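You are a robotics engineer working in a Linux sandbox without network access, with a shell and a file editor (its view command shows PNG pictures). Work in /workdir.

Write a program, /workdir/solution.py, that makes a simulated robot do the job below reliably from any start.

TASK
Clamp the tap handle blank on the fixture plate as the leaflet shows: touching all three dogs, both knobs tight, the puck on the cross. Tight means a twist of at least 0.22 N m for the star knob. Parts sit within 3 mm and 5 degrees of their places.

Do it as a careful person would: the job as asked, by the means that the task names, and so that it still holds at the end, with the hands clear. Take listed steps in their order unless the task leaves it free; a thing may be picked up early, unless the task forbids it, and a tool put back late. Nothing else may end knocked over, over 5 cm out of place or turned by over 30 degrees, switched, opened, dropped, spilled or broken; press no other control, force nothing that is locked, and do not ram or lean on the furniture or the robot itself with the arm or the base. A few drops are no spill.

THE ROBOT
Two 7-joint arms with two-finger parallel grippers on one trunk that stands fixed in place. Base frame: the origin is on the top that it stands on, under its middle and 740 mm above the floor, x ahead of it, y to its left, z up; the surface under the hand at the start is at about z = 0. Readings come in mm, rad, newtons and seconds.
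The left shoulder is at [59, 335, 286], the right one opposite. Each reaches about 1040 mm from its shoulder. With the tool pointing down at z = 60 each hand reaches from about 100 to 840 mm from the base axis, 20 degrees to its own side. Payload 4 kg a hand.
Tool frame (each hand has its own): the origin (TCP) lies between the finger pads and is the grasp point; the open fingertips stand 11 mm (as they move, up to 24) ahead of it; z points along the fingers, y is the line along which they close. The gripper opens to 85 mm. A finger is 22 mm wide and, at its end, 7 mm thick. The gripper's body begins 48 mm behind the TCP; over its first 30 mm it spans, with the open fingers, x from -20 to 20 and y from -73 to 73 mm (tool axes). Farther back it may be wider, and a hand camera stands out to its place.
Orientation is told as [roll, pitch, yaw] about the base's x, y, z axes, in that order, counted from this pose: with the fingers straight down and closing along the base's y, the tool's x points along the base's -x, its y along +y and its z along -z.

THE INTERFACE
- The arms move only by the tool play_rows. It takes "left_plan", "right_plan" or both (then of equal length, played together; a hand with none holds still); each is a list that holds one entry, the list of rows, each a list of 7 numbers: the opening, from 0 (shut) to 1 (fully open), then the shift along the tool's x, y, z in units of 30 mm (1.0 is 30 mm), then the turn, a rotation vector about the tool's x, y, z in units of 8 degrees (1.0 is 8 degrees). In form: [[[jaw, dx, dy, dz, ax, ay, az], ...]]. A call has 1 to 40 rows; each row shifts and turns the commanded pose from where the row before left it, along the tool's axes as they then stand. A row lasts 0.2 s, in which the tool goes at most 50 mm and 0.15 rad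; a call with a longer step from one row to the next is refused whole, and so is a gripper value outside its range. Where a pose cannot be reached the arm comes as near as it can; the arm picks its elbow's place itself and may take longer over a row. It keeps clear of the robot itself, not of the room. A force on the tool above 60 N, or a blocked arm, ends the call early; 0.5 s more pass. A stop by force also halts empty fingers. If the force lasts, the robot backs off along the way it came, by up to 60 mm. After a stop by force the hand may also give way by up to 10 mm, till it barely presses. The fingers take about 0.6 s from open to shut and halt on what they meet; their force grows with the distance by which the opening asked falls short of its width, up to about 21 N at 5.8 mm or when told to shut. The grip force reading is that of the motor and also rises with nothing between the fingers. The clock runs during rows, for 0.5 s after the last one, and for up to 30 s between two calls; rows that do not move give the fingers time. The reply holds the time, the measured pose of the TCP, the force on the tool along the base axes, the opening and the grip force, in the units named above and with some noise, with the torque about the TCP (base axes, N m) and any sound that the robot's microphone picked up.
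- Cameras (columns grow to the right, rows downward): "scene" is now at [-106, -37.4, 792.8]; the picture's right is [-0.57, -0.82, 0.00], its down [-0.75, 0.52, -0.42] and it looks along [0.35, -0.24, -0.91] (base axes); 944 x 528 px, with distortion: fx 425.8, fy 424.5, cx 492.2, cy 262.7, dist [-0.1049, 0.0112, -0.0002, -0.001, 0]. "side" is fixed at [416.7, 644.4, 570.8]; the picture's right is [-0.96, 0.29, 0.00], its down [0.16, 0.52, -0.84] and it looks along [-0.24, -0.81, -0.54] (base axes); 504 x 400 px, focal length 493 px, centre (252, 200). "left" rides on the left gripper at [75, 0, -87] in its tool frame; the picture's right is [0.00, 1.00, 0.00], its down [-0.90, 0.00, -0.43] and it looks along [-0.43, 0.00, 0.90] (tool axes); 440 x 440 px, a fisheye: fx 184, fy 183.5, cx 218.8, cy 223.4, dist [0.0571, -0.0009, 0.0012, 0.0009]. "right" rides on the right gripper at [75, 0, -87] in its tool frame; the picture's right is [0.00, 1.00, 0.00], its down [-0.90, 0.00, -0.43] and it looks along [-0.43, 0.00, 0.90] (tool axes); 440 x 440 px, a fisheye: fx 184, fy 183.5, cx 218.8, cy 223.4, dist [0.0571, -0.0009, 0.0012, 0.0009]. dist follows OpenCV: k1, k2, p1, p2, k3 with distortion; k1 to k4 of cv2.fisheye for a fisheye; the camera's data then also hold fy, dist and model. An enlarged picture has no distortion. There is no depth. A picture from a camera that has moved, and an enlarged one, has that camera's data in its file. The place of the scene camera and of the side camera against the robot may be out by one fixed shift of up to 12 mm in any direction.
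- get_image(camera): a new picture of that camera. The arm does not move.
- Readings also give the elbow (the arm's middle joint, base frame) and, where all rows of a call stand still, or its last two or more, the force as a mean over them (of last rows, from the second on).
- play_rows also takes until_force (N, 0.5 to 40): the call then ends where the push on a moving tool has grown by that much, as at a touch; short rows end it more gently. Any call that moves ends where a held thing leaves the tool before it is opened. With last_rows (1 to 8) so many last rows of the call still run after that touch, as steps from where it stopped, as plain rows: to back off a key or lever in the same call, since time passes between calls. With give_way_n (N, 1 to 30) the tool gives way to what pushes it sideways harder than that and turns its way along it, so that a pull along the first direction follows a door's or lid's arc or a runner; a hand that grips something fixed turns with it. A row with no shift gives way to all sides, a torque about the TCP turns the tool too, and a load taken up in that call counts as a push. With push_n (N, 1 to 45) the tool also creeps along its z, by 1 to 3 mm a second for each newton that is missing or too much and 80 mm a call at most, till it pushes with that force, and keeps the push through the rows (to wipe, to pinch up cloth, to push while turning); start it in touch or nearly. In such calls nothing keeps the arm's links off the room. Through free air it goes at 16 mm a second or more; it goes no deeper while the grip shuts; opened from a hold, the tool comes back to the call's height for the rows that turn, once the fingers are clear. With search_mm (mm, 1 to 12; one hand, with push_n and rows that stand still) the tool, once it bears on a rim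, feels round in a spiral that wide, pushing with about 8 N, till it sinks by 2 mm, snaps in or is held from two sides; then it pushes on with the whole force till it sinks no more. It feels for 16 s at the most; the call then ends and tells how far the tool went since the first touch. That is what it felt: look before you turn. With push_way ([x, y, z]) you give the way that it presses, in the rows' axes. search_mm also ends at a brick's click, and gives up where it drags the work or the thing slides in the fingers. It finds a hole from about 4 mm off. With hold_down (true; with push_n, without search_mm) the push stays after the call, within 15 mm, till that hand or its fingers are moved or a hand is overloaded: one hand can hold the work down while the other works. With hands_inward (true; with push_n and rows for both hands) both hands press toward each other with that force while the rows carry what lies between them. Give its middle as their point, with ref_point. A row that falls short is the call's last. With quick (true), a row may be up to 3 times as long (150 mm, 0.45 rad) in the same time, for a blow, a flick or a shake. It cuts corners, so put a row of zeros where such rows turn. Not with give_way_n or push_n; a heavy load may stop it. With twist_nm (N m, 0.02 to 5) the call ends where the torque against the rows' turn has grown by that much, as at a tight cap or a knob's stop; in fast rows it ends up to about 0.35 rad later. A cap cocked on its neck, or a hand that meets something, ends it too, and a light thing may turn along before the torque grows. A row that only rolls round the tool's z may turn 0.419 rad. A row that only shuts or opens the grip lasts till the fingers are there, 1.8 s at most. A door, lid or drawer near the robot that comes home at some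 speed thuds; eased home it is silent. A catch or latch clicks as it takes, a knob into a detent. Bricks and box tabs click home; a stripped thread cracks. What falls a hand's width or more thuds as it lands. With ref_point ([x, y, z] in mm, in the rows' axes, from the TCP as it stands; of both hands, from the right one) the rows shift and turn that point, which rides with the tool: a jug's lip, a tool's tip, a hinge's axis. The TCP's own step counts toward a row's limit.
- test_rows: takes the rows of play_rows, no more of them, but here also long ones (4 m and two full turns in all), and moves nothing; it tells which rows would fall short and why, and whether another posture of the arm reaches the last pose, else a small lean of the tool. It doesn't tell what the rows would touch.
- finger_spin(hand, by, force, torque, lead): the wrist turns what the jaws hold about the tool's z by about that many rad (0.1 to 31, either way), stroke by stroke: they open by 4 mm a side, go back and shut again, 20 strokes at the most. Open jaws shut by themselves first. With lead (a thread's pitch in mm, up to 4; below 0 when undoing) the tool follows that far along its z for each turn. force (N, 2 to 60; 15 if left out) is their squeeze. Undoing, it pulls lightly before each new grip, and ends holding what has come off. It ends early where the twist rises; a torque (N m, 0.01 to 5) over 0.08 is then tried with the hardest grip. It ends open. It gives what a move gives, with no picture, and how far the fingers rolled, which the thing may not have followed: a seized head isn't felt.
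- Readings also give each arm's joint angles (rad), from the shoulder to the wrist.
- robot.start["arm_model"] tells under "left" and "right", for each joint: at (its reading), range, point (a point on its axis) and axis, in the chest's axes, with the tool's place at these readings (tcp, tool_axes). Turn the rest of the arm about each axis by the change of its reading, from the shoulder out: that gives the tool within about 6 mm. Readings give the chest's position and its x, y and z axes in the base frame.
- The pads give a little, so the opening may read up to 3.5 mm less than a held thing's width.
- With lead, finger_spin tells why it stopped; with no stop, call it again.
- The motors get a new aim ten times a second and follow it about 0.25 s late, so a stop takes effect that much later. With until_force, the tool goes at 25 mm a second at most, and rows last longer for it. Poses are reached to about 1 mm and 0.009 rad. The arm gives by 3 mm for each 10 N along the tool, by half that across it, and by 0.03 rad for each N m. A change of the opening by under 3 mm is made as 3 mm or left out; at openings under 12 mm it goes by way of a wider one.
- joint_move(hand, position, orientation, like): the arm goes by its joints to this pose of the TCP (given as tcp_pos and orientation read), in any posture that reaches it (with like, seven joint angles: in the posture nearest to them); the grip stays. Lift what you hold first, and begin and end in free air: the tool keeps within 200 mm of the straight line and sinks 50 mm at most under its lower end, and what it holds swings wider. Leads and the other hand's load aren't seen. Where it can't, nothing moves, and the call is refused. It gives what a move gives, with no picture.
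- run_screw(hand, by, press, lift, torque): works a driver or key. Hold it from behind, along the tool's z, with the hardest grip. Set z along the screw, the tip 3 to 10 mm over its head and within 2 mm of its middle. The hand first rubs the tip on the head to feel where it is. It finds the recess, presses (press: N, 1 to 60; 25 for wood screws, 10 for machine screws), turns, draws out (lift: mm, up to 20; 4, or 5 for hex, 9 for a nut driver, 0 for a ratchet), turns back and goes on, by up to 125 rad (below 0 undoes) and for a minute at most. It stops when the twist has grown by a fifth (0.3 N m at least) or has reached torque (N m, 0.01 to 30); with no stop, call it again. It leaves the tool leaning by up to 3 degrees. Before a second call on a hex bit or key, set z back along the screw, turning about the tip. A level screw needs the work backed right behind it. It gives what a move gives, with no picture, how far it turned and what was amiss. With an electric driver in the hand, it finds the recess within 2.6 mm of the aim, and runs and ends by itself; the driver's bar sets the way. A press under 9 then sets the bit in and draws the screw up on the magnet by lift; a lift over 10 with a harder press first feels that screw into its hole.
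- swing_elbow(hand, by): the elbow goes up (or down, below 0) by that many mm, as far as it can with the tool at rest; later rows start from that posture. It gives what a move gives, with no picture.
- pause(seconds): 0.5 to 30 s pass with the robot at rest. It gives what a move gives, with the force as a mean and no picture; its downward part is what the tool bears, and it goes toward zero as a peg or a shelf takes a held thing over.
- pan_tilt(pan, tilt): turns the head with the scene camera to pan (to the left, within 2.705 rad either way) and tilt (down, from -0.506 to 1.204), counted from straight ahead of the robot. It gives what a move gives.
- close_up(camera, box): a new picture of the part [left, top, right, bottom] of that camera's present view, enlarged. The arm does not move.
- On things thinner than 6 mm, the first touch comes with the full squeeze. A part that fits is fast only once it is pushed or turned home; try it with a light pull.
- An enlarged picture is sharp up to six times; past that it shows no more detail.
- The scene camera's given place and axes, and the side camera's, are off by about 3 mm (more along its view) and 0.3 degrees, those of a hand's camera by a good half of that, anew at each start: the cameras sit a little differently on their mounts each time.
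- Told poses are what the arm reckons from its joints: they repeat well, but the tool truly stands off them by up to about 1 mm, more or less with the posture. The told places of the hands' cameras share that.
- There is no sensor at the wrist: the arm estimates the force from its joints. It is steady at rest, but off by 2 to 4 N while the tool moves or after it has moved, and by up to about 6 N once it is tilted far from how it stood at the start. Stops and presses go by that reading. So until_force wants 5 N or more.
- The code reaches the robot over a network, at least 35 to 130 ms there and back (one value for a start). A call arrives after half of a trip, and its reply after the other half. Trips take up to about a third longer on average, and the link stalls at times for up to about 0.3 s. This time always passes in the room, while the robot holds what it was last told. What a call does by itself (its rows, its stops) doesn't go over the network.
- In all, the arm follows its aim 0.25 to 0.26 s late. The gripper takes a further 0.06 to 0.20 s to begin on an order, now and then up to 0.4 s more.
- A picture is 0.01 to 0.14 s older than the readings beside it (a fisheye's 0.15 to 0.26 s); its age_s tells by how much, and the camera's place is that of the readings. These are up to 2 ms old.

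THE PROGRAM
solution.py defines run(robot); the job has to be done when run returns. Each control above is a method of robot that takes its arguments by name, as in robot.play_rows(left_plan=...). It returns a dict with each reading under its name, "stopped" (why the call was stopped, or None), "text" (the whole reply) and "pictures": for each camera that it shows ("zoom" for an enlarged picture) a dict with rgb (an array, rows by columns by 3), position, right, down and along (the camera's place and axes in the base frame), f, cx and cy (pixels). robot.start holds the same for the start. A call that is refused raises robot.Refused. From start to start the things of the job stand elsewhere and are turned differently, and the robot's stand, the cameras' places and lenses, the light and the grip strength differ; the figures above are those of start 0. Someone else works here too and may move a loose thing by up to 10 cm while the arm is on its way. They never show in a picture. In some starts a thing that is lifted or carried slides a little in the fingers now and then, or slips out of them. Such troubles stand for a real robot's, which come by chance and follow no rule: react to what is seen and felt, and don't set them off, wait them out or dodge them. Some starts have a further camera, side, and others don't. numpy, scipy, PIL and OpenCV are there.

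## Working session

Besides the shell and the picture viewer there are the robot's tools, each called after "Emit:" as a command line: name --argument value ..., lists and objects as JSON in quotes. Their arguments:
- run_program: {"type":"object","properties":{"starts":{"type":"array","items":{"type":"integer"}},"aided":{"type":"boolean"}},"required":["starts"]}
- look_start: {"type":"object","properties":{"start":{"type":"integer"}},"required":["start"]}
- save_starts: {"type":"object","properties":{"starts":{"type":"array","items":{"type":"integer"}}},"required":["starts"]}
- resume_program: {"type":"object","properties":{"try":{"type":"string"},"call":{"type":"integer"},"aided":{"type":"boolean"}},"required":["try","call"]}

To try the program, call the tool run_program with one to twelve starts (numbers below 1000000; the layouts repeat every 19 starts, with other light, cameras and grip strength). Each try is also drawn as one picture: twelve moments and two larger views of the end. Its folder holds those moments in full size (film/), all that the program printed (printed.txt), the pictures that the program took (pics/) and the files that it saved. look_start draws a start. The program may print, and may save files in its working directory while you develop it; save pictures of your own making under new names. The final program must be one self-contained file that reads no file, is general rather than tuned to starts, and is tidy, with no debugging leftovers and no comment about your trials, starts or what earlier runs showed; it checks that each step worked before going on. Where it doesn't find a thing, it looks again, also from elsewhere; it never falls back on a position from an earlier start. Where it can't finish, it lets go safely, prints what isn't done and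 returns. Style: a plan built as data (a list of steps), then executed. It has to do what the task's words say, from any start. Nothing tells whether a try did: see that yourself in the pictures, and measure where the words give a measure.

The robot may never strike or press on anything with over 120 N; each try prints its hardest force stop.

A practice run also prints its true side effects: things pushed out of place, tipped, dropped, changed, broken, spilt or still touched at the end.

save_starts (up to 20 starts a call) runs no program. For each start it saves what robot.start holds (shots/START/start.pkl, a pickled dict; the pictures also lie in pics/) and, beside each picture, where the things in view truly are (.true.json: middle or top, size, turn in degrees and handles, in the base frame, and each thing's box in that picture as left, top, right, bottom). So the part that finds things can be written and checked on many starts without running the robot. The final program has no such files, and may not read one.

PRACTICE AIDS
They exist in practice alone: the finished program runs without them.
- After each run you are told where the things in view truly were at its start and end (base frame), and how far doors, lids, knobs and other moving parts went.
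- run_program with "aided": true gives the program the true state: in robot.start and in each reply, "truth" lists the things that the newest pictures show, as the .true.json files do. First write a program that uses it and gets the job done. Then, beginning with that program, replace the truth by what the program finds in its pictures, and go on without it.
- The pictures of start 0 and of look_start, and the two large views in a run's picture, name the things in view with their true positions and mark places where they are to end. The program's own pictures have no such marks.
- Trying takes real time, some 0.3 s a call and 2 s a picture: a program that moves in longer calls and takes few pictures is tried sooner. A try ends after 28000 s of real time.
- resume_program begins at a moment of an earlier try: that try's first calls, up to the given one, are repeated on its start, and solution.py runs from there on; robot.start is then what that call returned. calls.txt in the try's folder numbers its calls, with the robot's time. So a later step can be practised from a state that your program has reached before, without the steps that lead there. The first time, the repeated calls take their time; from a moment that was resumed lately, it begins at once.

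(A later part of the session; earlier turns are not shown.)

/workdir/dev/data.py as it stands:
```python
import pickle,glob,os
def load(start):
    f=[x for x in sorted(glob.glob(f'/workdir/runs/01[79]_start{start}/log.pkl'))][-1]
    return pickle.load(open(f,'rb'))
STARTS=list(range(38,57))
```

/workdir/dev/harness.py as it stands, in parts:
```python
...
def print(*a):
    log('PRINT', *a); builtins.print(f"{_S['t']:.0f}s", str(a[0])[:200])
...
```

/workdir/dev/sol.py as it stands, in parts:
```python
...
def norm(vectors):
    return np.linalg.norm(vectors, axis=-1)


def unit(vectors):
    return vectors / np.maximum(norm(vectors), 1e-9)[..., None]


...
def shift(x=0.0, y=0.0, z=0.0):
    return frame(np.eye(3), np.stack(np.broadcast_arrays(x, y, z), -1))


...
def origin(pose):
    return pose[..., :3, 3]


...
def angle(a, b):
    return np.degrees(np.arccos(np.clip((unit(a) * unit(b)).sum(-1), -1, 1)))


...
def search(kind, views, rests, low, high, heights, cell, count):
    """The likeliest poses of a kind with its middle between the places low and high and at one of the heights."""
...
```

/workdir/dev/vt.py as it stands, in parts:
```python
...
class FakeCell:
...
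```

```bash
cd /workdir; cat dev/tg.py; cat dev/harness.py; cat dev/tp.py; cat dev/tq.py
```

```text
from tq import *
import re
out,start=pickle.load(open('../runs/033_start2/probe.pkl','rb'))
c=FakeCell(start); arms={a.side:a for a in c.arms}
rows=[]
for side,mast,a,b,op,t,oj in out:
    m=re.search(r'row 3 \(row 3: (.*?); short by ([\d.]+) mm and ([\d.]+)',t)
    if not m or 'fall short: row 3' not in t or 'meet' not in m[1]: continue
    d=unit(origin(a-b)); p=shift(*(d*float(m[2])))@b; arm=arms[side]; balls=gripper_balls(op)
    pts=carry(p,balls[:,:3]); j=arm.solve(p,arm.posture(p)[0])
    def cl(things,pts,r):
        D=World(things).distance_to_things(pts)-r; return D.min(),D.argmin()
    col=cl([c.trunk[0]] if mast else [arms['left'].column],pts,balls[:,3]); oth=cl(arm.other.as_obstacles(oj),pts,balls[:,3])
    lk=cl([x for x in c.trunk if x is not arm.column]+arm.other.as_obstacles(oj),arm.link_points(j),50)
    rows.append((side,mast,m[1][-12:],round(col[0]),balls[col[1]].round().astype(int).tolist(),round(pts[col[1],2]),round(oth[0]),round(lk[0]),op,origin(p).round().astype(int).tolist(),round(angle(p[:3,2],-Z))))
for key in sorted({r[:3] for r in rows}):
    R=sorted([r for r in rows if r[:3]==key],key=lambda r:-min(r[3],r[6])); print(key,len(R),np.percentile([min(r[3],r[6]) for r in R],[0,10,50,90,100]))
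    for r in R[:9]+R[-2:]: print('   ',*r[3:])


# ======================= development harness (not part of the final program)
import builtins, time, traceback, pickle, resource
np.set_printoptions(precision=1, suppress=True, linewidth=220)
_logf = open('log.txt', 'a')
_S = dict(t=0, truth=[], n=0, pics=0, fmax=0)
def log(*a): builtins.print(f"[{_S['t']:6.1f} c{_S['n']}]", *a, file=_logf, flush=True)
def print(*a):
    log('PRINT', *a); builtins.print(f"{_S['t']:.0f}s", str(a[0])[:200])
_NAMES={'fixture plate':'plate','brass stop dog':'dog','fiberboard spoil strip':'strip','walnut tap handle blank':'blank','touch-off puck':'puck','heel post':'post','clamp bar':'bar','star knob':'knob','fixture leaflet':'leaflet','pin board':'board'}
_ZC=dict(dog=4.25,post=9.25,knob=11.5,puck=8,strip=4,blank=12,bar=6,plate=35,board=14,leaflet=0)
def _mid(t): return carry(t.pose, np.array([[-4.5*(t.kind=='bar'),0,_ZC[t.kind]]]))[0]
def _true(t):
    c=[x for x in _S['truth'] if _NAMES.get(x['name'])==t.kind]
    if not c: return 'no truth'
    x=min(c,key=lambda x:norm(np.array(x['centre'])-_mid(t)))
    return f"err {_mid(t)-x['centre']} trueT{x['tilt']} yaw{x['yaw']}"
def _d(t): return f"{t.kind} {_mid(t)} T{tilt(t.pose):.1f} h{heading(t.pose):.1f}"
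class _Proxy:
    def __init__(s, r): s.r=r; s.start=r.start; s.Refused=r.Refused
    def __getattr__(s, name):
        f=getattr(s.r,name)
        def g(**k):
            r=f(**k); _S['n']+=1; _S['t']=r.get('time_s',_S['t'])
            if r.get('truth') is not None: _S['truth']=r['truth']
            if name=='swing_elbow': log('   SWING',k,np.array(r[k['hand']+'_joint angles']),np.array(r[k['hand']+'_elbow']),np.array(r[k['hand']+'_tcp_pos']),r['stopped'])
            if name=='close_up': _S['pics']+=1; log('   pic',_S['pics'],k)
            for h in('left','right'):
                if h+'_plan' in k:
                    rows=k[h+'_plan'][0]; F=np.array(r[h+'_wrist_force'])
                    snd={a:b for a,b in r.items() if any(w in a for w in('sound','hear','micro'))}
                    if 'left the tool' in (r['stopped'] or ''): log('SLIP',r['text'][:120],list(r),[(x['name'],x['centre'],x['tilt']) for x in _S['truth']][:0])
                    log('   ',h[0].upper(),len(rows),'jaw',round(rows[-1][0]*85),{a:(np.round(b,2).tolist() if isinstance(b,list) else b) for a,b in k.items() if 'plan' not in a} or '','->',np.array(r[h+'_tcp_pos']),np.degrees(r[h+'_orientation']),'F',F,'Tz',r[h+'_ft_torque'][2],'w',r[h+'_width'],'j',np.array(r[h+'_joint angles']),(r['stopped'] or '')[:150],snd or '')
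                    if snd and any(snd.values()): _S.setdefault('sounds',[]).append((round(_S['t']),*snd.values()))
            return r
        return g
def _wrap(cls,name,pre=None,post=None):
    f=getattr(cls,name) if cls else globals()[name]
    def g(*a,**k):
        x=pre(*a,**k) if pre else None
        r=f(*a,**k)
        if post: post(r,x,*a,**k)
        return r
    if cls: setattr(cls,name,g)
    else: globals()[name]=g
def _dump(w):
    c=w.cell
    d=dict(things=[(t.kind,t.pose) for t in w.world.things],area=w.world.area,fin=[i for i,s in enumerate(PLAN) if s in w.finished],start=_S['start'],
        cams=[(k.mount,k.correction) for k in (c.arms[0].camera,c.arms[1].camera,c.scene)],open=[a.opening for a in c.arms])
    _S.setdefault('states',{})[_S['n']]=d; pickle.dump(_S['states'],open('states.pkl','wb'))
def _stock():
    return ' '.join(f"{_NAMES[x['name']]}{[int(c) for c in x['centre']]}y{x['yaw']:.0f}t{x['tilt']}".replace(', ',',') for x in _S['truth'] if _NAMES.get(x['name']) in('dog','blank','strip','plate'))
for _a in('survey','put','snug','square','tighten','verify','check'):
    _wrap(Worker,_a,lambda s,step:(_dump(s),log('STEP',step,'cpu',round(time.process_time()))))
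_wrap(Worker,'shove',lambda s,st,sp,f:log(' SHOVE',sp,f),lambda r,x,*a:log(' SHOVED',_stock()))
_wrap(Worker,'pinch',lambda s,p,f,w:log(' PINCH',p,f),lambda r,x,*a:log(' PINCHED',_stock()))
_wrap(Worker,'seat',None,lambda r,x,s,arm,t:log(' SEAT',r,arm.held.kind,_true(Thing(arm.held.kind,arm.pose@arm.hold))))
_wrap(Scout,'locate',lambda *a:_S.__setitem__('sups',[]),lambda r,x,s,t,p:log(' LOCATE',t.kind,'off',origin(inverse(s.world.plate.pose@p)@t.pose)[:2],round(r[1],1),_true(t),_S['sups'],'pic',_S['pics']))
_wrap(Worker,'loosen',lambda s,st:log(' LOOSEN',st))
_wrap(Worker,'pick',lambda s,m:log(' PICK',m.arm.side,_d(m.thing),'cost',round(m.cost,1),'width',round(m.grips.width,1),'lean',round(angle((m.start@m.grip)[:3,2],-Z)),round(angle((m.target@m.grip)[:3,2],-Z)),'to',origin(m.target)))
_wrap(Worker,'park_one',lambda s,t:log(' PARK',[_d(x) for x in t]))
_wrap(Worker,'put_aside',lambda s,a:log(' PUT ASIDE'))
def _hold(r,old,s,arm):
    t=Thing(arm.held.kind,arm.pose@arm.hold); ch=arm.hold@inverse(old); o=Thing(t.kind,arm.pose@old)
    log(' HOLD',t.kind,'shift',(t.centre-o.centre)@arm.pose[:3,:3],'turn',np.degrees(rotation_between(np.eye(4),ch)),'| old',_true(o),'| new',_true(t),'sup',_S['sups'][0],max(_S['sups'][1:]),'pic',_S['pics'])
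_wrap(Worker,'check_hold',lambda s,arm:(_S.__setitem__('sups',[]),arm.hold.copy())[1],_hold)
_wrap(None,'support',None,lambda r,x,t,*a:_S.setdefault('sups',[]).append(round(float(r[0]),2)))
_wrap(Worker,'lower',lambda s,*a:s.world.plate.pose.copy(),lambda r,x,s,*a:log(' LOWER left',round(r,1),'plate moved',origin(s.world.plate.pose-x)[:2],round(heading(s.world.plate.pose)-heading(x),2)))
_wrap(Worker,'feel_for_hole',None,lambda r,x,*a:log(' SEARCH sank',round(r,1)))
_wrap(Worker,'gaps',None,lambda r,x,s,st:log(' GAPS',st.kind,r.round(2).tolist(),'pic',_S['pics'],'dog tilts',[_true(s.occupant(d))[-20:].split('trueT')[-1].split()[0] for d in PLAN if d.kind=='dog']))
_wrap(None,'identify',None,lambda r,x,*a:log('  identify',round(r[0],2),_d(r[1])))
_wrap(Scout,'inspect',lambda s,g,**k:(log(' INSPECT',_d(g),k),_S.__setitem__('sups',[]))[0],lambda r,x,*a,**k:log('  found',_d(r),_true(r),_S['sups'][:1]) if r else log('  NOT found'))
_wrap(Scout,'review',lambda s,v,t=None:(_S.__setitem__('sups',[]),t and t.centre)[1],lambda r,x,s,v,t=None:log(' REVIEW',*((t.kind,'moved',t.centre-x,_true(t)) if t else ()),_S['sups'],'lost',[_d(q) for q in s.world.lost]))
_wrap(Scout,'follow_plate',lambda s,v:(_S.__setitem__('sups',[]),s.world.plate.pose)[1],lambda r,x,s,v:log(' PLATE',_S['sups'],'elev',round(90-angle(v.pose[:3,2],-Z)),'moved',origin(s.world.plate.pose-x)[:2],_true(s.world.plate)))
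_wrap(Scout,'find_fixture',None,lambda r,x,s,k,w,sh:log(' FIXTURE',_d(r),_true(r)))
_wrap(Scout,'survey',None,lambda r,x,s,**k:log(' SURVEY',[(_d(t),_true(t)) for t in s.world.things]))
_wrap(Scout,'overview',lambda *a,**k:log(' OVERVIEW'))
_wrap(Scout,'hand_view',lambda s,p,h,**k:log(' HANDVIEW',p,h))
_g=Worker.gaps
def _forced(s,st):
    r=_g(s,st)
    if FORCE_REDO and st.action=='verify' and not s.tries[st] and int(s.cell.robot.start['left_tcp_pos'][0])%2: log(' FORCED REDO'); return r+2
    return r
Worker.gaps=_forced; FORCE_REDO=True
_run=run
def run(robot):
    t0=time.time()
    proxy=_Proxy(robot)
    if 'arm_model' in robot.start: _S['start']={k:v for k,v in robot.start.items() if k!='truth'}
    else: exec(open('/workdir/dev/resume.py').read(),globals()); _resume(proxy)
    try: _run(proxy)
    except BaseException:
        log(traceback.format_exc()); builtins.print(traceback.format_exc()[-900:])
    builtins.print(f"sim {_S['t']:.0f}s real {time.time()-t0:.0f}s cpu {time.process_time():.0f}s calls {_S['n']} pics {_S['pics']} mem {resource.getrusage(0).ru_maxrss//1024}",_S.get('sounds',''))
from tq import *
import sys
WS={**pickle.load(open('worlds0.pkl','rb')),**pickle.load(open('worlds1.pkl','rb'))}
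def lean(p): return angle(p[:3,2],-Z)
class W2(Worker):
    def pick(s,m):
        s.m=m
        if not m.arm.resting: pass
        for a in s.cell.arms:
            if a is not m.arm: s.cell.put(a,a.rest)
        h=backed_off(m.start@m.grip,gripper_balls(m.opening)); m.arm.opening=m.opening
        r=m.arm.route(h)
        if not r: print('R1',origin(m.arm.pose),m.arm.joints,origin(h),m.arm.posture(h)[0],why(m.arm,np.array([h]),m.arm.balls(),[]),m.arm.link_clearance(m.arm.posture(h)[0]),m.arm.link_clearance(m.arm.joints),m.arm.clearance(np.array([m.arm.pose,h]),m.arm.balls(),floor=70))
        s.cell.put(m.arm,h)
        s.world.things.remove(m.thing); m.arm.held=m.thing; m.arm.hold=inverse(m.grip); s.cell.reply[m.arm.side+'_width']=m.grips.width
        p=m.start@m.grip; s.cell.put(m.arm,shift(z=max(30,HIGH-lowest(p,m.arm.balls())))@p)
        g=m.target@m.grip; h=shift(z=max(ENTRY.get(m.thing.kind,0)+15,HIGH-lowest(g,m.arm.balls())))@g
        r2=m.arm.route(h); s.cell.put(m.arm,h)
        s.out.append(f"{m.thing.kind}{m.arm.side[0].upper()}{m.cost:.0f}({lean(p):.0f}>{lean(g):.0f})"+("E" if m.grips.width!=WIDTHS[m.thing.kind] else "")+('' if r else '!r1')+('' if r2 else '!r2'))
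    def seat(s,a,t): return True
    def lower(s,a,t,e=0): s.out[-1]='PARK:'+s.out[-1]
    def release(s,a,drop=0):
        t=a.held; a.held=None; t.pose=s.m.target
        if tilt(t.pose)<60 and tilt(t.pose)>1: t=levelled(t); t.pose[2,3]=18
        s.world.add(t); a.opening=s.m.opening; s.cell.put(a,backed_off(s.m.target@s.m.grip,a.balls()))
    def tryreach(s,g):
        p=s.world.plate; m=cheapest(plan_move(arm,p,g,room=0) for arm in s.cell.arms_for(origin(p.pose@g.tools[0])))
        if not m: return 'NONE'
        for a in s.cell.arms:
            if a is not m.arm: s.cell.put(a,a.rest)
        m.arm.opening=m.opening; h=backed_off(m.start@m.grip,m.arm.balls()); r=m.arm.route(h); s.cell.put(m.arm,h)
        return f"{m.arm.side[0]}{m.cost:.0f}/{lean(m.start@m.grip):.0f}"+('' if r else '!r')
    def snug(s,step):
        t=s.occupant(step); t.pose=s.place_of(step); o=[]
        for spot,f in SHOVES:
            o.append(s.tryreach(grips_at(np.r_[np.add(step.place[:2],spot),FLUSH]-18*turn(Z,f)[:3,0],f)))
        o.append(s.tryreach(grips_at((22,36.1,FLUSH),90,55,77)))
        s.out.append('SN['+' '.join(o)+']'); s.finished.add(step)
    def square(s,step):
        s.out.append('SQ'+s.tryreach(grips_at(origin(step.pose@shift(-44,0,2)),0,24,46))); s.finished.add(step)
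    def verify(s,step): s.finished.add(step)
    def tighten(s,step):
        t=s.occupant(step)
        for stroke in (240, 180, 120, 60):
            if m := cheapest(plan_move(arm, t, grips_across(t.kind,0), room=13, roll=stroke) for arm in s.cell.arms_for(t.centre)): break
        s.out.append(f"tight{m.arm.side[0]}{stroke}" if m else 'NOTIGHT'); t.pose=s.place_of(step); s.finished.add(step)
for st in sorted(WS)[int(sys.argv[1])::2] if __name__=='__main__' else []:
    t0=time.time(); c=FakeCell(WS[st]['start'])
    for k,p in WS[st]['things']: c.world.add(Thing(k,p))
    plan=PLAN[1:-1]; w=W2(c,plan); w.out=[]
    for i in range(40):
        u=[s for s in plan if not w.is_done(s)]
        if not u: break
        try: getattr(w,u[0].action)(u[0])
        except Trouble as e: w.out.append('TROUBLE '+str(e)); break
    print(st%19,*w.out,round(time.time()-t0,1),flush=True)
from vt import *
WS={**pickle.load(open('worlds0.pkl','rb')),**pickle.load(open('worlds1.pkl','rb'))}
def cell(lay):
    st=[s for s in WS if s%19==lay][0]; c=FakeCell(WS[st]['start'])
    for k,p in WS[st]['things']: c.world.add(Thing(k,p))
    return c,Worker(c,PLAN[1:-1])
def why(arm,poses,balls,ignore):
    W=arm.cell.world; P=carry(poses,balls[:,:3]); out={}
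    out['limits']=(W.distance_to_limits(P,0)-balls[:,3]).min()
    for t in W.things+arm.cell.trunk:
        if t in ignore: continue
        d=(World([t]).distance_to_things(P)-balls[:,3]).min(); out[t.kind]=min(out.get(t.kind,99),d)
    return {k:round(float(v),1) for k,v in out.items() if v<8}
def explain(arm,thing,pose,G,room=9,roll=0,n=6,skip=1):
    grips,costs=G.tools,G.costs
    o=Options(arm,thing,pose,G,G.width+room,roll)
    tot=o.cost+costs[:,None]; print(arm.side,thing.kind,'grips',len(grips),'finite',np.isfinite(tot).sum())
    for k in np.argsort(tot.ravel())[:n*skip:skip]:
        g,i=np.unravel_index(k,tot.shape); T=o.tools[g,i]; h=backed_off(T,o.open)
        e=np.array([*(T@shift(z=-np.array([0,8,20,40]))),h,*(T@o.rolls)]); l=shift(z=np.array([0,12,30,60,90]))@T
        print('  ',round(tot[g,i],1),origin(T),'lean',round(angle(T[:3,2],-Z)),why(arm,e,o.open,[thing]),why(arm,l,o.shut,[thing]),arm.posture(np.array([T,h,l[-1],*(T@o.rolls)]))[1],arm.link_clearance(arm.posture(np.array([T,h,l[-1]]))[0]),T[:3,2])
```

```bash
cd /workdir; cp solution.py dev/probe_solution.py; tail -50 solution.py; cd dev; python tg.py; cat vt.py | head -60
```

```text
def run(robot):
    worker = Worker(Cell(robot), PLAN)
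    troubles = (Trouble, robot.Refused)

    def undone():
        return [step for step in PLAN if not worker.is_done(step)]

    while undone() and max(worker.tries.values(), default=0) < MAX_TRIES:
        step = undone()[0]
        try:
            worker.recover()
            if step.action != 'survey':
                worker.scout.take_stock()
                step = undone()[0]
            getattr(worker, step.action)(step)
        except troubles as trouble:
            print(f'Trouble with "{step}": {trouble}')
        worker.tries[step] += 1
    try:
        worker.recover()
        worker.cell.make_way_for(None)
    except troubles as trouble:
        print(f'Trouble on the way to rest: {trouble}')
    print('Not done: ' + '; '.join(map(str, undone())) if undone() else 'The blank is clamped.')

import pickle
def run(robot):
    c=Cell(robot); c.make_way_for(None)
    rng=np.random.default_rng(0); out=[]
    L,R=c.arms
    for arm,home in ((R,(300,150,380)),(L,(330,200,380))):
        c.make_way_for(arm)
        arm.travel(shift(*home)@turn(Z,180)@DOWN)
        for i in range(330):
            mast=i%3==2
            centre=np.zeros(3) if mast else np.r_[L.shoulder[:2],0]
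            az=np.radians(rng.uniform(-60,60) if mast else rng.uniform(-80,20)); d=np.array([np.cos(az),np.sin(az),0])
            z=rng.choice([30,45,70,120]); yaw=rng.uniform(60,300); lean=rng.choice([0,0,15,30,45]); la=az+np.radians(rng.uniform(-60,60))
            ori=turn(np.cross(Z,[np.cos(la),np.sin(la),0]),float(lean))@turn(Z,yaw)@DOWN
            arm.opening=float(rng.choice([20,30,47]))
            a=shift(*(centre+260*d+z*Z))@ori; b=shift(*(centre+50*d+z*Z))@ori
            poses=[arm.pose,shift(z=200)@a,a,b]
            rows=[]
            for p,q in zip(poses,poses[1:]):
                ch=inverse(p)@q; rows.append(arm.row(origin(ch),np.degrees(rotation_between(np.eye(4),ch))))
            t=robot.test_rows(**{arm.side+'_plan':[rows]})['text']
            out.append((arm.side,mast,a,b,arm.opening,t,arm.other.joints))
        arm.opening=85
    pickle.dump((out,{k:v for k,v in robot.start.items() if k!='truth'}),open('probe.pkl','wb'))
    for o in out[:8]+out[330:336]: print(o[5][:250])
('left', False, "robot's body") 58 [-23.  -17.   13.5  23.   24. ]
    24 [0, 0, -185, 46] 161 24 20 30.0 [172, 338, 30] 45
    24 [0, 0, -185, 46] 201 24 -38 47.0 [142, 151, 70] 45
    24 [0, 0, -185, 46] 176 24 20 20.0 [169, 313, 45] 45
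    24 [0, 0, -185, 46] 205 24 20 30.0 [172, 330, 45] 30
    24 [0, 0, -185, 46] 205 24 20 20.0 [167, 356, 45] 30
    23 [-4, 22, 10, 6] 119 24 20 30.0 [162, 288, 120] 45
    23 [4, 22, 10, 6] 122 24 20 30.0 [167, 306, 120] 45
    23 [4, -22, 10, 6] 116 24 20 30.0 [160, 283, 120] 45
    21 [11, 22, 23, 0] 19 24 20 30.0 [164, 298, 30] 30
    -23 [-11, 10, 24, 0] 23 24 20 20.0 [111, 347, 30] 45
    -23 [-11, 10, 24, 0] 113 24 20 20.0 [111, 303, 120] 45
('left', True, "robot's body") 70 [-37.  -26.  -18.   -3.9   7. ]
    7 [11, -30, 21, 0] 26 24 20 47.0 [85, -53, 30] 30
    5 [0, -29, -30, 14] 60 24 20 30.0 [96, -43, 30] 30
    3 [-38, 0, -98, 20] 143 24 3 30.0 [60, -71, 45] 0
    -1 [0, 31, -69, 17] 116 24 20 20.0 [105, 15, 45] 15
    -2 [0, -29, -30, 14] 80 24 20 30.0 [99, 7, 45] 15
    -3 [0, 38, -32, 14] 76 24 20 47.0 [95, -34, 30] 30
    -3 [11, -30, 21, 0] 28 24 20 47.0 [71, -37, 30] 30
    -4 [0, -29, -30, 14] 70 24 20 30.0 [89, -7, 30] 30
    -4 [4, -17, 11, 6] 109 24 -1 20.0 [56, -57, 120] 0
    -33 [0, -24, -29, 14] 99 24 0 20.0 [58, -42, 70] 0
    -37 [0, 34, -20, 11] 90 24 -5 47.0 [52, 25, 70] 0
('right', False, 'he other arm') 38 [-10.   -7.    0.5   4.3   8. ]
    8 [-38, 0, -98, 20] 218 16 12 47.0 [108, 228, 120] 0
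    6 [-38, 0, -98, 20] 218 13 9 20.0 [103, 229, 120] 0
    6 [57, -28, -155, 27] 286 21 20 20.0 [101, 225, 120] 15
    5 [-38, 0, -98, 20] 128 15 7 47.0 [123, 236, 30] 0
    4 [-38, 0, -98, 20] 218 14 10 47.0 [139, 246, 120] 0
    4 [0, 0, -185, 46] 305 6 2 47.0 [125, 246, 120] 0
    4 [-38, 0, -98, 20] 128 17 7 30.0 [96, 223, 30] 0
    4 [-38, 0, -98, 20] 224 24 20 47.0 [90, 244, 120] 15
    3 [0, 0, -185, 46] 255 5 1 47.0 [130, 252, 70] 0
    -2 [0, 0, -185, 46] 305 -8 -12 20.0 [151, 288, 120] 0
    -10 [57, -28, -155, 27] 225 16 12 20.0 [147, 252, 70] 0
('right', False, "robot's body") 110 [-18.   -5.   11.5  24.   24. ]
    24 [0, 0, -185, 46] 255 24 20 20.0 [188, 293, 70] 0
    24 [0, 24, -29, 14] 75 24 20 20.0 [129, 247, 45] 15
    24 [0, 0, -185, 46] 249 24 20 30.0 [139, 243, 70] 15
    24 [0, 0, -185, 46] 161 24 -66 20.0 [120, 111, 30] 45
    24 [0, 0, -185, 46] 224 24 20 20.0 [164, 270, 45] 15
    24 [0, 0, -185, 46] 249 24 20 20.0 [122, 231, 70] 15
    24 [0, 0, -185, 46] 209 24 20 20.0 [85, 211, 30] 15
    24 [0, 0, -185, 46] 299 24 20 30.0 [168, 273, 120] 15
    24 [0, 0, -185, 46] 209 24 20 20.0 [113, 227, 30] 15
    -13 [-11, -24, 21, 0] 32 24 20 47.0 [74, 270, 45] 30
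    -18 [-11, -10, 24, 0] 102 24 20 20.0 [72, 272, 120] 45
('right', True, "robot's body") 58 [-33.  -29.  -16.   -0.7   8. ]
    8 [0, 29, -30, 14] 57 24 20 30.0 [104, 1, 30] 45
    6 [-38, 0, -98, 20] 143 24 13 20.0 [72, 71, 45] 0
    4 [0, 41, -88, 18] 118 24 17 47.0 [76, 71, 30] 0
    3 [0, 32, -49, 15] 125 24 20 30.0 [47, 74, 70] 15
    2 [0, 25, -18, 11] 50 24 20 30.0 [84, 63, 30] 45
    0 [0, 29, -30, 14] 65 24 20 30.0 [86, 66, 30] 15
    -1 [4, 30, -1, 6] 48 24 20 47.0 [98, -19, 30] 45
    -1 [-38, 0, -98, 20] 128 24 20 47.0 [81, 63, 30] 0
    -1 [0, 31, -69, 17] 116 24 20 20.0 [72, 75, 45] 15
    -31 [0, 29, -30, 14] 85 24 20 30.0 [53, 24, 45] 30
    -33 [-4, 22, 1, 6] 79 24 20 30.0 [57, 3, 70] 30
import sys,time
from sol import *
import sol
from data import *
from mont import mont
np.set_printoptions(precision=2,suppress=True,linewidth=170)
NAMES={'fixture plate':'plate','brass stop dog':'dog','fiberboard spoil strip':'strip','walnut tap handle blank':'blank','touch-off puck':'puck','heel post':'post','clamp bar':'bar','star knob':'knob','fixture leaflet':'leaflet','pin board':'board'}
ZC=dict(dog=4,post=9,knob=11.5,puck=8,strip=4,blank=12)
def thing_of(t):
    k=NAMES[t['name']]; x,y,z=t['centre']; yaw=t['yaw']
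    if k=='plate': return Thing(k,shift(x,y)@turn(Z,yaw))
    if k in('board','rack'): return Thing(k,shift(x,y)@turn(Z,yaw+90))
    if k=='leaflet': return Thing(k,shift(x,y)@turn(Z,yaw+90)@shift(-92)@turn(Y,-59.))
    if k=='bar': return Thing(k,shift(x,y,z-6)@turn(Z,yaw+90)@shift(4.5))
    return Thing(k,shift(x,y,z-ZC[k])@turn(Z,yaw))
class S:
    def __init__(s,start):
        s.d=load(start); s.cams={}; s.views=[]
        for r in s.d['log']:
            if r['tag']=='raw': continue
            if r['cam'] not in s.cams:
                c=Camera.__new__(Camera); c.correction=np.eye(4); l=np.log(s.d['start']['pictures'][r['cam']]['rgb'].reshape(-1,3)+8.0); c.cast=np.median(l-l[:,1:2],0); c.name=r['cam']
                c.stiffness=0.3/np.repeat([2.0,0.003] if r['cam']!='scene' else [8.0,0.005],3)**2; s.cams[r['cam']]=c
        s.truth=[t for t in s.d['truth'] if t['name'] in NAMES]
    def view(s,r):
        if 'view' not in r:
            v=r['view']=View(s.cams[r['cam']],r['pic'])
            if r['tool'] is not None:
                b=gripper_balls(85); v.cover(np.c_[carry(r['tool'],b[:,:3]),b[:,3]])
        return r['view']
    def tag(s,tag,cam=None): return [s.view(r) for r in s.d['log'] if r['tag']==tag and cam in(None,r['cam'])]
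    def near(s,t): return [s.view(r) for r in s.d['log'] if 'at' in r and norm(r['at'][:2]-t['centre'][:2])<3]
    def true(s,k): return [t for t in s.truth if NAMES[t['name']]==k]
def draw(view,things,scale=1,crop=None,base=None):
    im=cv2.resize(view.rgb if base is None else base,None,fx=scale,fy=scale,interpolation=cv2.INTER_CUBIC)
    for t in things:
        p,_=outline(t.kind,t.pose,view.eye,1.5 if EXTENT[t.kind]<80 else 3)
        for u in (view.project(p)+0.5)*scale-0.5:
            if np.abs(u).max()<1e4: cv2.circle(im,(int(round(u[0]*8)),int(round(u[1]*8))),6,(0,255,0),-1,cv2.LINE_AA,3)
    if crop:
        u=(view.project(things[0].centre[None])[0]+0.5)*scale
        im=cv2.getRectSubPix(im,(crop,crop),(float(u[0]),float(u[1])))
    return im
import pickle
def C(start):
    s=S(start); c=pickle.load(open('/workdir/dev/calib.pkl','rb'))[start]
    for k,v in c['cams'].items(): s.cams[k].correction=v
    s.plate=Thing('plate',c['plate']); return s

class FakeCell:
    def __init__(s,start):
        s.reply=dict(start); s.world=World(); s.arms=[Arm(s,k,start) for k in("left","right")]
        s.trunk=[Thing("mast",np.eye(4))]+[a.column for a in s.arms]
        for a in s.arms: s.put(a,a.rest)
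    def put(s,a,pose):
        s.reply[a.side+'_joint angles']=a.solve(pose,a.posture(pose)[0]); s.reply[a.side+'_tcp_pos']=origin(pose)
        s.reply[a.side+'_orientation']=Rotation.from_matrix((pose@DOWN)[:3,:3]).as_euler('xyz')

    arms_for=Cell.arms_for
```

```bash
cd /workdir; for s in 113 95; do grep -nE "FORCED|LOOSEN|STEP verify|GAPS|PRINT" runs/028_start$s/log.txt | cut -c1-200; done; ls runs | tail -20
```

```text
399:[ 418.9 c264]  GAPS blank [0.62, 0.33, 0.39] pic 81 dog tilts ['0', '0', '0']
458:[ 471.0 c303]  GAPS blank [0.42, 1.82, 0.33] pic 89 dog tilts ['0', '0', '0']
504:[ 510.7 c332]  GAPS blank [0.57, 0.78, 0.48] pic 96 dog tilts ['0', '2', '0']
696:[ 678.9 c462]  GAPS blank [0.51, 0.28, 0.67] pic 130 dog tilts ['0', '0', '0']
742:[ 719.2 c491]  GAPS blank [0.13, 0.41, 0.4] pic 137 dog tilts ['1', '0', '0']
857:[ 952.8 c589] STEP verify the blank at (-2.4, 34.9) cpu 39
867:[ 959.0 c595]  GAPS blank [0.35, 0.49, 0.36] pic 148 dog tilts ['0', '0', '0']
877:[ 971.3 c600] PRINT Trouble with "put the puck at (-2.4, 34.9)": the fingers met something on their way to the puck
924:[1025.2 c631] PRINT Trouble with "put the puck at (-2.4, 34.9)": the fingers met something on their way to the puck
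973:[1056.5 c667] PRINT The blank is clamped.
395:[ 405.6 c261]  GAPS blank [0.19, 0.33, 0.04] pic 81 dog tilts ['0', '0', '0']
576:[ 581.6 c385] PRINT Trouble with "put the knob at (90, -20)": something has moved at the knob
618:[ 609.1 c411]  GAPS blank [0.2, -0.06, -0.41] pic 121 dog tilts ['0', '0', '0']
736:[ 837.0 c512] STEP verify the blank at (-2.4, 34.9) cpu 35
746:[ 843.2 c518]  GAPS blank [0.17, 0.19, 0.3] pic 132 dog tilts ['0', '0', '0']
788:[ 873.5 c549] PRINT The blank is clamped.
024_start65
025_start65
026_start65
027_start76
027_start78
027_start81
027_start84
027_start85
027_start90
028_start100
028_start109
028_start113
028_start95
028_start97
028_start98
029_start100
030_start100
031_start100
032_start100
033_start2
```

```bash
cd /workdir/dev; cat > tg2.py <<'E'
from tq import *
import re
out,start=pickle.load(open('../runs/033_start2/probe.pkl','rb'))
c=FakeCell(start); arms={a.side:a for a in c.arms}
L=arms['left']; print(L.shoulder)
D=[]
for side,mast,a,b,op,t,oj in out:
    if mast: continue
    m=re.search(r'row 3 \(row 3: (.*?); short by ([\d.]+) mm and ([\d.]+)',t)
    if not m or 'fall short: row 3' not in t or 'meet' not in m[1]: continue
    d=unit(origin(a-b)); p=shift(*(d*float(m[2])))@b
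    if 'body' in m[1]:
        r=origin(p)-L.shoulder*[1,1,0]
        D.append((side,p,op,float(m[3])))
pickle.dump(D,open('guard.pkl','wb'))
for side,p,op,e in sorted(D,key=lambda d:(d[0],round(angle(d[1][:3,2],-Z)),np.arctan2(*(origin(d[1])-L.shoulder)[1::-1]))):
    r=origin(p)-L.shoulder*[1,1,0]; u=unit(r*[1,1,0])
    if round(angle(p[:3,2],-Z)) in (0,45): print(side[0],'lean',round(angle(p[:3,2],-Z)),'az',round(np.degrees(np.arctan2(r[1],r[0]))),'r',round(norm(r[:2])),'z',round(r[2]),'xy',r[:2].round(),'op',op,'toward col in tool',(-u@p[:3,:3]).round(2),e)
print(set(re.sub(r'[\d.]+','#',o[5])[:200] for o in out))
E
python tg2.py | cut -c1-220
```

```text
[ 60.  330.1 285.7]
l lean 45 az -78 r 63 z 120 xy [ 13. -62.] op 30.0 toward col in tool [ 0.7  -0.25  0.67] 0.0
l lean 45 az -76 r 55 z 120 xy [ 13. -53.] op 30.0 toward col in tool [ 0.87 -0.11  0.48] 0.0
l lean 45 az -74 r 64 z 120 xy [ 18. -61.] op 47.0 toward col in tool [-0.69 -0.18  0.71] 0.0
l lean 45 az -72 r 96 z 70 xy [ 29. -92.] op 47.0 toward col in tool [ 0.17 -0.75  0.64] 0.0
l lean 45 az -65 r 197 z 70 xy [  82. -179.] op 47.0 toward col in tool [ 0.16 -0.92  0.36] 0.0
l lean 45 az -64 r 96 z 120 xy [ 43. -86.] op 20.0 toward col in tool [ 0.03 -0.72  0.7 ] 0.0
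l lean 45 az -63 r 68 z 30 xy [ 31. -61.] op 30.0 toward col in tool [-0.69 -0.45  0.57] 0.0
l lean 45 az -63 r 92 z 120 xy [ 42. -82.] op 47.0 toward col in tool [-0.42 -0.57  0.7 ] 0.0
l lean 45 az -61 r 100 z 120 xy [ 49. -87.] op 47.0 toward col in tool [-0.18 -0.79  0.59] 0.0
l lean 45 az -60 r 67 z 70 xy [ 34. -58.] op 20.0 toward col in tool [-0.73 -0.16  0.67] 0.0
l lean 45 az -52 r 83 z 70 xy [ 51. -66.] op 47.0 toward col in tool [ 0.5  -0.5   0.71] 0.0
l lean 45 az -41 r 103 z 120 xy [ 78. -67.] op 30.0 toward col in tool [ 0.24 -0.84  0.49] 0.0
l lean 45 az -40 r 100 z 45 xy [ 77. -64.] op 20.0 toward col in tool [ 0.02 -0.75  0.66] 0.0
l lean 45 az -38 r 99 z 30 xy [ 78. -61.] op 47.0 toward col in tool [ 0.46 -0.65  0.6 ] 0.0
l lean 45 az -33 r 78 z 70 xy [ 65. -43.] op 30.0 toward col in tool [-0.68 -0.34  0.65] 0.0
l lean 45 az -33 r 104 z 45 xy [ 87. -57.] op 20.0 toward col in tool [-0.38  0.75  0.54] 0.0
l lean 45 az -33 r 101 z 70 xy [ 85. -55.] op 20.0 toward col in tool [-0.32 -0.72  0.62] 0.0
l lean 45 az -31 r 101 z 120 xy [ 87. -52.] op 30.0 toward col in tool [-0.29 -0.68  0.67] 0.0
l lean 45 az -28 r 101 z 70 xy [ 89. -48.] op 20.0 toward col in tool [-0.45  0.8   0.4 ] 0.0
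l lean 45 az -27 r 58 z 120 xy [ 51. -27.] op 20.0 toward col in tool [-0.69  0.17  0.7 ] 0.0
l lean 45 az -27 r 105 z 70 xy [ 93. -48.] op 47.0 toward col in tool [-0.14  0.85  0.5 ] 0.0
l lean 45 az -27 r 78 z 30 xy [ 70. -35.] op 30.0 toward col in tool [-0.65 -0.33  0.68] 0.0
l lean 45 az -25 r 110 z 120 xy [100. -47.] op 30.0 toward col in tool [-0.   -0.93  0.36] 0.0
l lean 45 az -22 r 95 z 70 xy [ 88. -36.] op 30.0 toward col in tool [-0.53  0.7   0.48] 0.0
l lean 45 az -22 r 110 z 120 xy [102. -42.] op 30.0 toward col in tool [-0.18  0.9   0.38] 0.0
l lean 45 az -21 r 108 z 70 xy [101. -38.] op 47.0 toward col in tool [ 0.29 -0.84  0.45] 0.0
l lean 45 az -20 r 106 z 120 xy [ 99. -37.] op 47.0 toward col in tool [-0.31 -0.81  0.5 ] 0.0
l lean 45 az -12 r 110 z 120 xy [107. -24.] op 30.0 toward col in tool [0.06 0.89 0.45] 0.0
l lean 45 az -9 r 110 z 45 xy [109. -17.] op 20.0 toward col in tool [-0.23 -0.89  0.4 ] 0.0
l lean 45 az -5 r 106 z 30 xy [106.  -9.] op 30.0 toward col in tool [0.03 0.81 0.59] 0.0
l lean 45 az -1 r 80 z 45 xy [80. -2.] op 47.0 toward col in tool [-0.81 -0.27  0.52] 0.0
l lean 45 az 4 r 112 z 30 xy [112.   7.] op 30.0 toward col in tool [-0.22  0.89  0.41] 0.0
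l lean 45 az 6 r 93 z 30 xy [92. 10.] op 47.0 toward col in tool [-0.54 -0.48  0.69] 0.0
l lean 45 az 6 r 62 z 120 xy [62.  7.] op 20.0 toward col in tool [-0.7   0.18  0.69] 0.0
l lean 45 az 9 r 110 z 45 xy [109.  18.] op 47.0 toward col in tool [-0.04  0.89  0.46] 0.0
l lean 45 az 11 r 101 z 70 xy [99. 19.] op 20.0 toward col in tool [-0.29  0.67  0.68] 0.0
l lean 45 az 13 r 85 z 70 xy [83. 20.] op 30.0 toward col in tool [-0.59  0.42  0.69] 0.0
l lean 45 az 15 r 84 z 30 xy [81. 22.] op 30.0 toward col in tool [-0.62 -0.59  0.52] 0.0
l lean 45 az 18 r 54 z 30 xy [51. 16.] op 20.0 toward col in tool [-0.74 -0.    0.67] 0.0
r lean 0 az -67 r 117 z 70 xy [  45. -108.] op 47.0 toward col in tool [-0.54 -0.84  0.  ] 0.0
r lean 0 az -66 r 129 z 120 xy [  52. -118.] op 20.0 toward col in tool [-0.31 -0.95  0.  ] 0.0
r lean 0 az -66 r 122 z 45 xy [  50. -111.] op 30.0 toward col in tool [-0.64  0.77  0.  ] 0.0
r lean 0 az -64 r 127 z 45 xy [  56. -114.] op 20.0 toward col in tool [ 0.29 -0.96  0.  ] 0.0
r lean 0 az -63 r 129 z 120 xy [  59. -115.] op 47.0 toward col in tool [ 0.26 -0.97  0.  ] 0.0
r lean 0 az -62 r 116 z 120 xy [  54. -102.] op 30.0 toward col in tool [-0.56 -0.83  0.  ] 0.0
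r lean 0 az -53 r 122 z 120 xy [ 73. -98.] op 47.0 toward col in tool [-0.42  0.91  0.  ] 0.0
r lean 0 az -50 r 130 z 30 xy [  83. -100.] op 30.0 toward col in tool [-0.29 -0.96  0.  ] 0.0
r lean 0 az -47 r 139 z 45 xy [  95. -102.] op 20.0 toward col in tool [ 0.89 -0.45  0.  ] 0.0
r lean 0 az -45 r 126 z 120 xy [ 89. -89.] op 47.0 toward col in tool [-0.43 -0.9   0.  ] 0.0
r lean 0 az -37 r 131 z 45 xy [105. -79.] op 47.0 toward col in tool [-0.24 -0.97  0.  ] 0.0
r lean 0 az -33 r 131 z 30 xy [110. -71.] op 47.0 toward col in tool [-0.01 -1.    0.  ] 0.0
r lean 0 az -30 r 113 z 120 xy [ 98. -57.] op 20.0 toward col in tool [-0.99  0.11  0.  ] 0.0
r lean 0 az -28 r 131 z 120 xy [116. -61.] op 30.0 toward col in tool [-0.07 -1.    0.  ] 0.0
r lean 0 az -25 r 112 z 70 xy [101. -48.] op 47.0 toward col in tool [-0.63 -0.77  0.  ] 0.0
r lean 0 az -25 r 106 z 45 xy [ 96. -44.] op 47.0 toward col in tool [-0.68 -0.73  0.  ] 0.0
r lean 0 az -25 r 110 z 45 xy [100. -46.] op 47.0 toward col in tool [-1.    0.04  0.  ] 0.0
r lean 0 az -24 r 116 z 30 xy [106. -47.] op 30.0 toward col in tool [-0.59 -0.81  0.  ] 0.0
r lean 0 az -24 r 131 z 30 xy [120. -52.] op 20.0 toward col in tool [-0.04 -1.    0.  ] 0.0
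r lean 0 az -24 r 120 z 30 xy [110. -48.] op 20.0 toward col in tool [-0.54 -0.84  0.  ] 0.0
r lean 0 az -23 r 112 z 120 xy [103. -44.] op 30.0 toward col in tool [-1.    0.05  0.  ] 0.0
r lean 0 az -22 r 110 z 70 xy [102. -42.] op 20.0 toward col in tool [-0.88 -0.48  0.  ] 0.0
r lean 0 az -20 r 112 z 120 xy [105. -38.] op 30.0 toward col in tool [-0.95  0.32  0.  ] 0.0
r lean 0 az -20 r 133 z 120 xy [125. -45.] op 30.0 toward col in tool [-0.04  1.    0.  ] 0.0
r lean 0 az -18 r 126 z 30 xy [120. -39.] op 20.0 toward col in tool [-0.45 -0.89  0.  ] 0.0
r lean 0 az -18 r 110 z 45 xy [105. -33.] op 20.0 toward col in tool [-0.89 -0.46  0.  ] 0.0
r lean 0 az -16 r 133 z 70 xy [128. -37.] op 20.0 toward col in tool [0.07 1.   0.  ] 0.0
r lean 0 az -15 r 121 z 30 xy [117. -31.] op 20.0 toward col in tool [ 0.48 -0.87  0.  ] 0.0
r lean 0 az -15 r 126 z 70 xy [122. -32.] op 47.0 toward col in tool [-0.45 -0.89  0.  ] 0.0
r lean 0 az -10 r 127 z 30 xy [125. -23.] op 20.0 toward col in tool [-0.38  0.92  0.  ] 0.0
r lean 0 az -10 r 133 z 30 xy [131. -23.] op 20.0 toward col in tool [-0.07 -1.    0.  ] 0.0
r lean 0 az -9 r 127 z 70 xy [125. -20.] op 20.0 toward col in tool [ 0.38 -0.92  0.  ] 0.0
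r lean 0 az -8 r 133 z 45 xy [132. -19.] op 30.0 toward col in tool [ 0.25 -0.97  0.  ] 0.0
r lean 0 az -8 r 129 z 45 xy [128. -18.] op 47.0 toward col in tool [ 0.35 -0.94  0.  ] 0.0
r lean 0 az -7 r 112 z 70 xy [111. -14.] op 20.0 toward col in tool [-1.   -0.09  0.  ] 0.0
r lean 0 az -7 r 130 z 30 xy [129. -16.] op 47.0 toward col in tool [-0.33  0.94  0.  ] 0.0
r lean 45 az -78 r 59 z 120 xy [ 12. -58.] op 20.0 toward col in tool [-0.86  0.01  0.51] 0.0
r lean 45 az -75 r 227 z 30 xy [  60. -219.] op 20.0 toward col in tool [-0.65 -0.6   0.46] 0.0
r lean 45 az -71 r 97 z 45 xy [ 32. -91.] op 20.0 toward col in tool [ 0.38 -0.68  0.63] 0.0
r lean 45 az -67 r 88 z 70 xy [ 35. -81.] op 30.0 toward col in tool [-0.41  0.59  0.7 ] 0.0
r lean 45 az -63 r 89 z 30 xy [ 40. -80.] op 30.0 toward col in tool [-0.4   0.61  0.68] 0.0
r lean 45 az -61 r 91 z 120 xy [ 44. -80.] op 30.0 toward col in tool [-0.66 -0.59  0.46] 0.0
r lean 45 az -60 r 106 z 70 xy [ 52. -92.] op 30.0 toward col in tool [-0.04 -0.92  0.4 ] 0.0
r lean 45 az -55 r 99 z 30 xy [ 57. -81.] op 20.0 toward col in tool [-0.36  0.8   0.49] 0.0
r lean 45 az -51 r 105 z 120 xy [ 66. -82.] op 47.0 toward col in tool [ 0.08 -0.88  0.46] 0.0
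r lean 45 az -50 r 97 z 45 xy [ 63. -74.] op 30.0 toward col in tool [-0.3  -0.66  0.69] 0.0
r lean 45 az -48 r 81 z 120 xy [ 55. -60.] op 20.0 toward col in tool [ 0.58 -0.53  0.62] 0.0
r lean 45 az -44 r 99 z 70 xy [ 71. -69.] op 20.0 toward col in tool [-0.39 -0.7   0.59] 0.0
r lean 45 az -40 r 99 z 120 xy [ 75. -64.] op 30.0 toward col in tool [ 0.39 -0.77  0.5 ] 0.0
r lean 45 az -36 r 81 z 45 xy [ 66. -48.] op 47.0 toward col in tool [-0.6  -0.38  0.7 ] 0.0
r lean 45 az -32 r 97 z 120 xy [ 82. -51.] op 30.0 toward col in tool [-0.33 -0.66  0.67] 0.0
r lean 45 az -31 r 101 z 45 xy [ 86. -52.] op 47.0 toward col in tool [-0.01 -0.76  0.65] 0.0
r lean 45 az -30 r 85 z 120 xy [ 74. -42.] op 20.0 toward col in tool [-0.53  0.48  0.7 ] 0.0
r lean 45 az -29 r 92 z 120 xy [ 80. -45.] op 20.0 toward col in tool [-0.39  0.59  0.7 ] 0.0
r lean 45 az -25 r 63 z 70 xy [ 57. -27.] op 30.0 toward col in tool [-0.93 -0.05  0.37] 0.0
r lean 45 az -24 r 100 z 30 xy [ 92. -40.] op 20.0 toward col in tool [ 0.01 -0.71  0.71] 0.0
r lean 45 az -7 r 63 z 30 xy [63. -7.] op 30.0 toward col in tool [-0.81 -0.05  0.59] 0.0
r lean 45 az -2 r 101 z 45 xy [101.  -4.] op 30.0 toward col in tool [-0.36  0.77  0.53] 0.0
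{'right hand would fall short: row #, # (row #: joint #, # at its end (# is at the shoulder); short by # mm and # rad; no clear posture reaches the last pose from here)', 'right hand would fall short: row #, #, # (row #:
```

```bash
cd /workdir; grep -nE "PRINT" runs/028_start109/log.txt | cut -c1-220 | head -8; n=$(grep -n "PRINT" runs/028_start109/log.txt | head -1 | cut -d: -f1); sed -n "$((n-12)),$((n+6))p" runs/028_start109/log.txt | cut -c1-260; echo; grep -nE "PRINT" runs/028_start97/log.txt | cut -c1-220 | head -3;  n=$(grep -n "PRINT" runs/028_start97/log.txt | head -1 | cut -d: -f1); sed -n "$((n-9)),$((n+2))p" runs/028_start97/log.txt | cut -c1-260
```

```text
132:[ 155.4 c84] PRINT Trouble with "put the dog at (-135, 25)": the fingers met something on their way to the dog
134:[ 156.2 c85] PRINT Trouble with "put the dog at (-135, 25)": the right hand did not arrive (it fell short)
136:[ 157.0 c86] PRINT Trouble with "put the dog at (-135, 25)": the right hand did not arrive (it fell short)
138:[ 157.8 c87] PRINT Trouble with "put the dog at (-135, 25)": the right hand did not arrive (it fell short)
140:[ 158.6 c88] PRINT Trouble with "put the dog at (-135, 25)": the right hand did not arrive (it fell short)
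142:[ 159.4 c89] PRINT Trouble with "put the dog at (-135, 25)": the right hand did not arrive (it fell short)
144:[ 160.2 c90] PRINT Trouble with "put the dog at (-135, 25)": the right hand did not arrive (it fell short)
146:[ 161.0 c91] PRINT Trouble with "put the dog at (-135, 25)": the right hand did not arrive (it fell short)
[ 139.4 c78]     L 5 jaw 85  -> [ 44.  146.3 160.9] [-17.2 -24.8 153.8] F [-0.5 -0.3  0.6] Tz -0.11 w 85.1 j [ 1.2  0.3 -0.2  2.2 -0.1  1.1 -0.8]  
[ 139.4 c79]    pic 40 {'camera': 'left', 'box': [129, 85, 226, 170]}
[ 139.4 c79]   identify 0.57 post [138.  208.8  11.7] T90.1 h-90.5
[ 139.4 c79]   found post [138.  208.8  11.7] T90.1 h-90.5 err [ 0.  -0.2  0.7] trueT90 yaw85.0 [0.11]
[ 139.4 c79] STEP put the dog at (-135, 25) cpu 23
[ 139.4 c79]  PICK right dog [184.4 352.7  30.6] T0.0 h3.3 cost 2.5 width 16 lean 0 0 to [ 391.2 -139.8   18. ]
[ 145.1 c80]     L 21 jaw 85  -> [228.8 625.5 335.7] [   0.    -0.3 -119.7] F [-0.5 -1.4  0.2] Tz -0.11 w 85.1 j [-0.3  0.1  0.8  1.7 -0.1  1.4  0.1]  
[ 151.7 c81]     R 31 jaw 25  -> [192.8 348.5 120.1] [ -0.3  -0.1 -73.1] F [0.4 1.  0.4] Tz 0.06 w 24.8 j [ 1.3  1.2 -0.4  0.6  0.3  1.5  0.4]  
[ 151.7 c82]    pic 41 {'camera': 'right', 'box': [165, 165, 261, 261]}
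[ 151.7 c82]  REVIEW dog moved [-1.7  0.7  0. ] err [-1.3  0.4  0.6] trueT0 yaw92.0 [0.0, 0.0, 0.0, 0.0, 0.0, 0.0, 0.57, 0.0, 0.0, 0.0, 0.0, 0.0] lost []
[ 154.5 c83]     R 10 jaw 25 {'until_force': 7.0} -> [183.8 352.3  81. ] [  0.1  -0.3 -72.2] F [-0.4  0.3  2.5] Tz 0.08 w 24.8 j [ 1.3  1.2 -0.4  0.6  0.3  1.4  0.4]  
[ 155.4 c84]     R 7 jaw 25 {'until_force': 7.0} -> [183.4 353.   77. ] [  0.3   0.1 -72.2] F [-1.3  1.   1.8] Tz 0.01 w 24.8 j [ 1.3  1.2 -0.4  0.6  0.3  1.4  0.4]  
[ 155.4 c84] PRINT Trouble with "put the dog at (-135, 25)": the fingers met something on their way to the dog
[ 156.2 c85]     R 3 jaw 25  -> [183.7 352.7  79.9] [  0.3   0.1 -72.2] F [0.4 1.5 2. ] Tz 0.0 w 24.8 j [ 1.3  1.2 -0.4  0.6  0.3  1.4  0.4]  
[ 156.2 c85] PRINT Trouble with "put the dog at (-135, 25)": the right hand did not arrive (it fell short)
[ 157.0 c86]     R 3 jaw 25  -> [183.7 352.7  79.8] [  0.2   0.1 -72.2] F [0.6 1.6 2.1] Tz -0.01 w 24.8 j [ 1.3  1.2 -0.4  0.6  0.3  1.4  0.4]  
[ 157.0 c86] PRINT Trouble with "put the dog at (-135, 25)": the right hand did not arrive (it fell short)
[ 157.8 c87]     R 3 jaw 25  -> [183.7 352.7  79.8] [  0.2   0.1 -72.2] F [0.6 1.6 2.1] Tz -0.01 w 24.8 j [ 1.3  1.2 -0.4  0.6  0.3  1.4  0.4]  
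[ 157.8 c87] PRINT Trouble with "put the dog at (-135, 25)": the right hand did not arrive (it fell short)

397:[ 403.4 c259] PRINT Trouble with "put the post at (90, -65)": the fingers met something on their way to the post
411:[ 438.1 c267] PRINT Trouble with "put the post at (90, -65)": the right hand did not arrive (it fell short)
419:[ 443.9 c270] PRINT Trouble with "put the post at (90, -65)": the fingers met something on their way to the post
[ 396.0 c256]    pic 81 {'camera': 'right', 'box': [178, 212, 260, 294]}
[ 396.0 c256]   found post [154.3 -10.9  27.8] T0.0 h-176.9 err [-0.7 -0.9  0.8] trueT0 yaw-152.0 [0.8]
[ 396.0 c256] STEP put the post at (90, -65) cpu 28
[ 396.0 c256]  PARK ['post [ 88.4 264.4  10.5] T89.4 h-130.4']
[ 396.0 c256]  PICK right post [ 88.4 264.4  10.5] T89.4 h-130.4 cost 11.3 width 9.5 lean 15 15 to [ 160.4 -123.1   29. ]
[ 400.0 c257]     R 9 jaw 18  -> [108.8 235.5 115.7] [-15.   -0.3 177. ] F [-1.7 -1.9  0.3] Tz -0.31 w 18.3 j [ 1.4  0.7 -0.1  1.6  0.1  0.6 -1.6]  
[ 400.0 c258]    pic 82 {'camera': 'right', 'box': [179, 190, 259, 271]}
[ 400.0 c258]  REVIEW post moved [ 0.7 -1.   0. ] err [-0.9 -0.6 -0.5] trueT90 yaw-93.0 [0.0, 0.0, 0.0, 0.0, 0.0, 0.71, 0.0, 0.0, 0.0, 0.0, 0.0, 0.0] lost []
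[ 403.4 c259]     R 14 jaw 18 {'until_force': 7.0} -> [110.8 248.5  63.1] [-14.9  -0.7 176.6] F [ 0.2 -1.  -0.1] Tz -0.04 w 18.3 j [ 1.4  0.8 -0.1  1.6  0.1  0.5 -1.6]  
[ 403.4 c259] PRINT Trouble with "put the post at (90, -65)": the fingers met something on their way to the post
[ 404.6 c260]     R 3 jaw 18  -> [110.6 231.7 126.1] [-15.   -0.7 176.6] F [-1.   0.   0.6] Tz -0.25 w 18.3 j [ 1.4  0.6 -0.2  1.6  0.1  0.6 -1.6]  
[ 404.6 c260]  INSPECT post [ 89.1 263.4  10.5] T89.4 h-130.8 {'expected': True}
```

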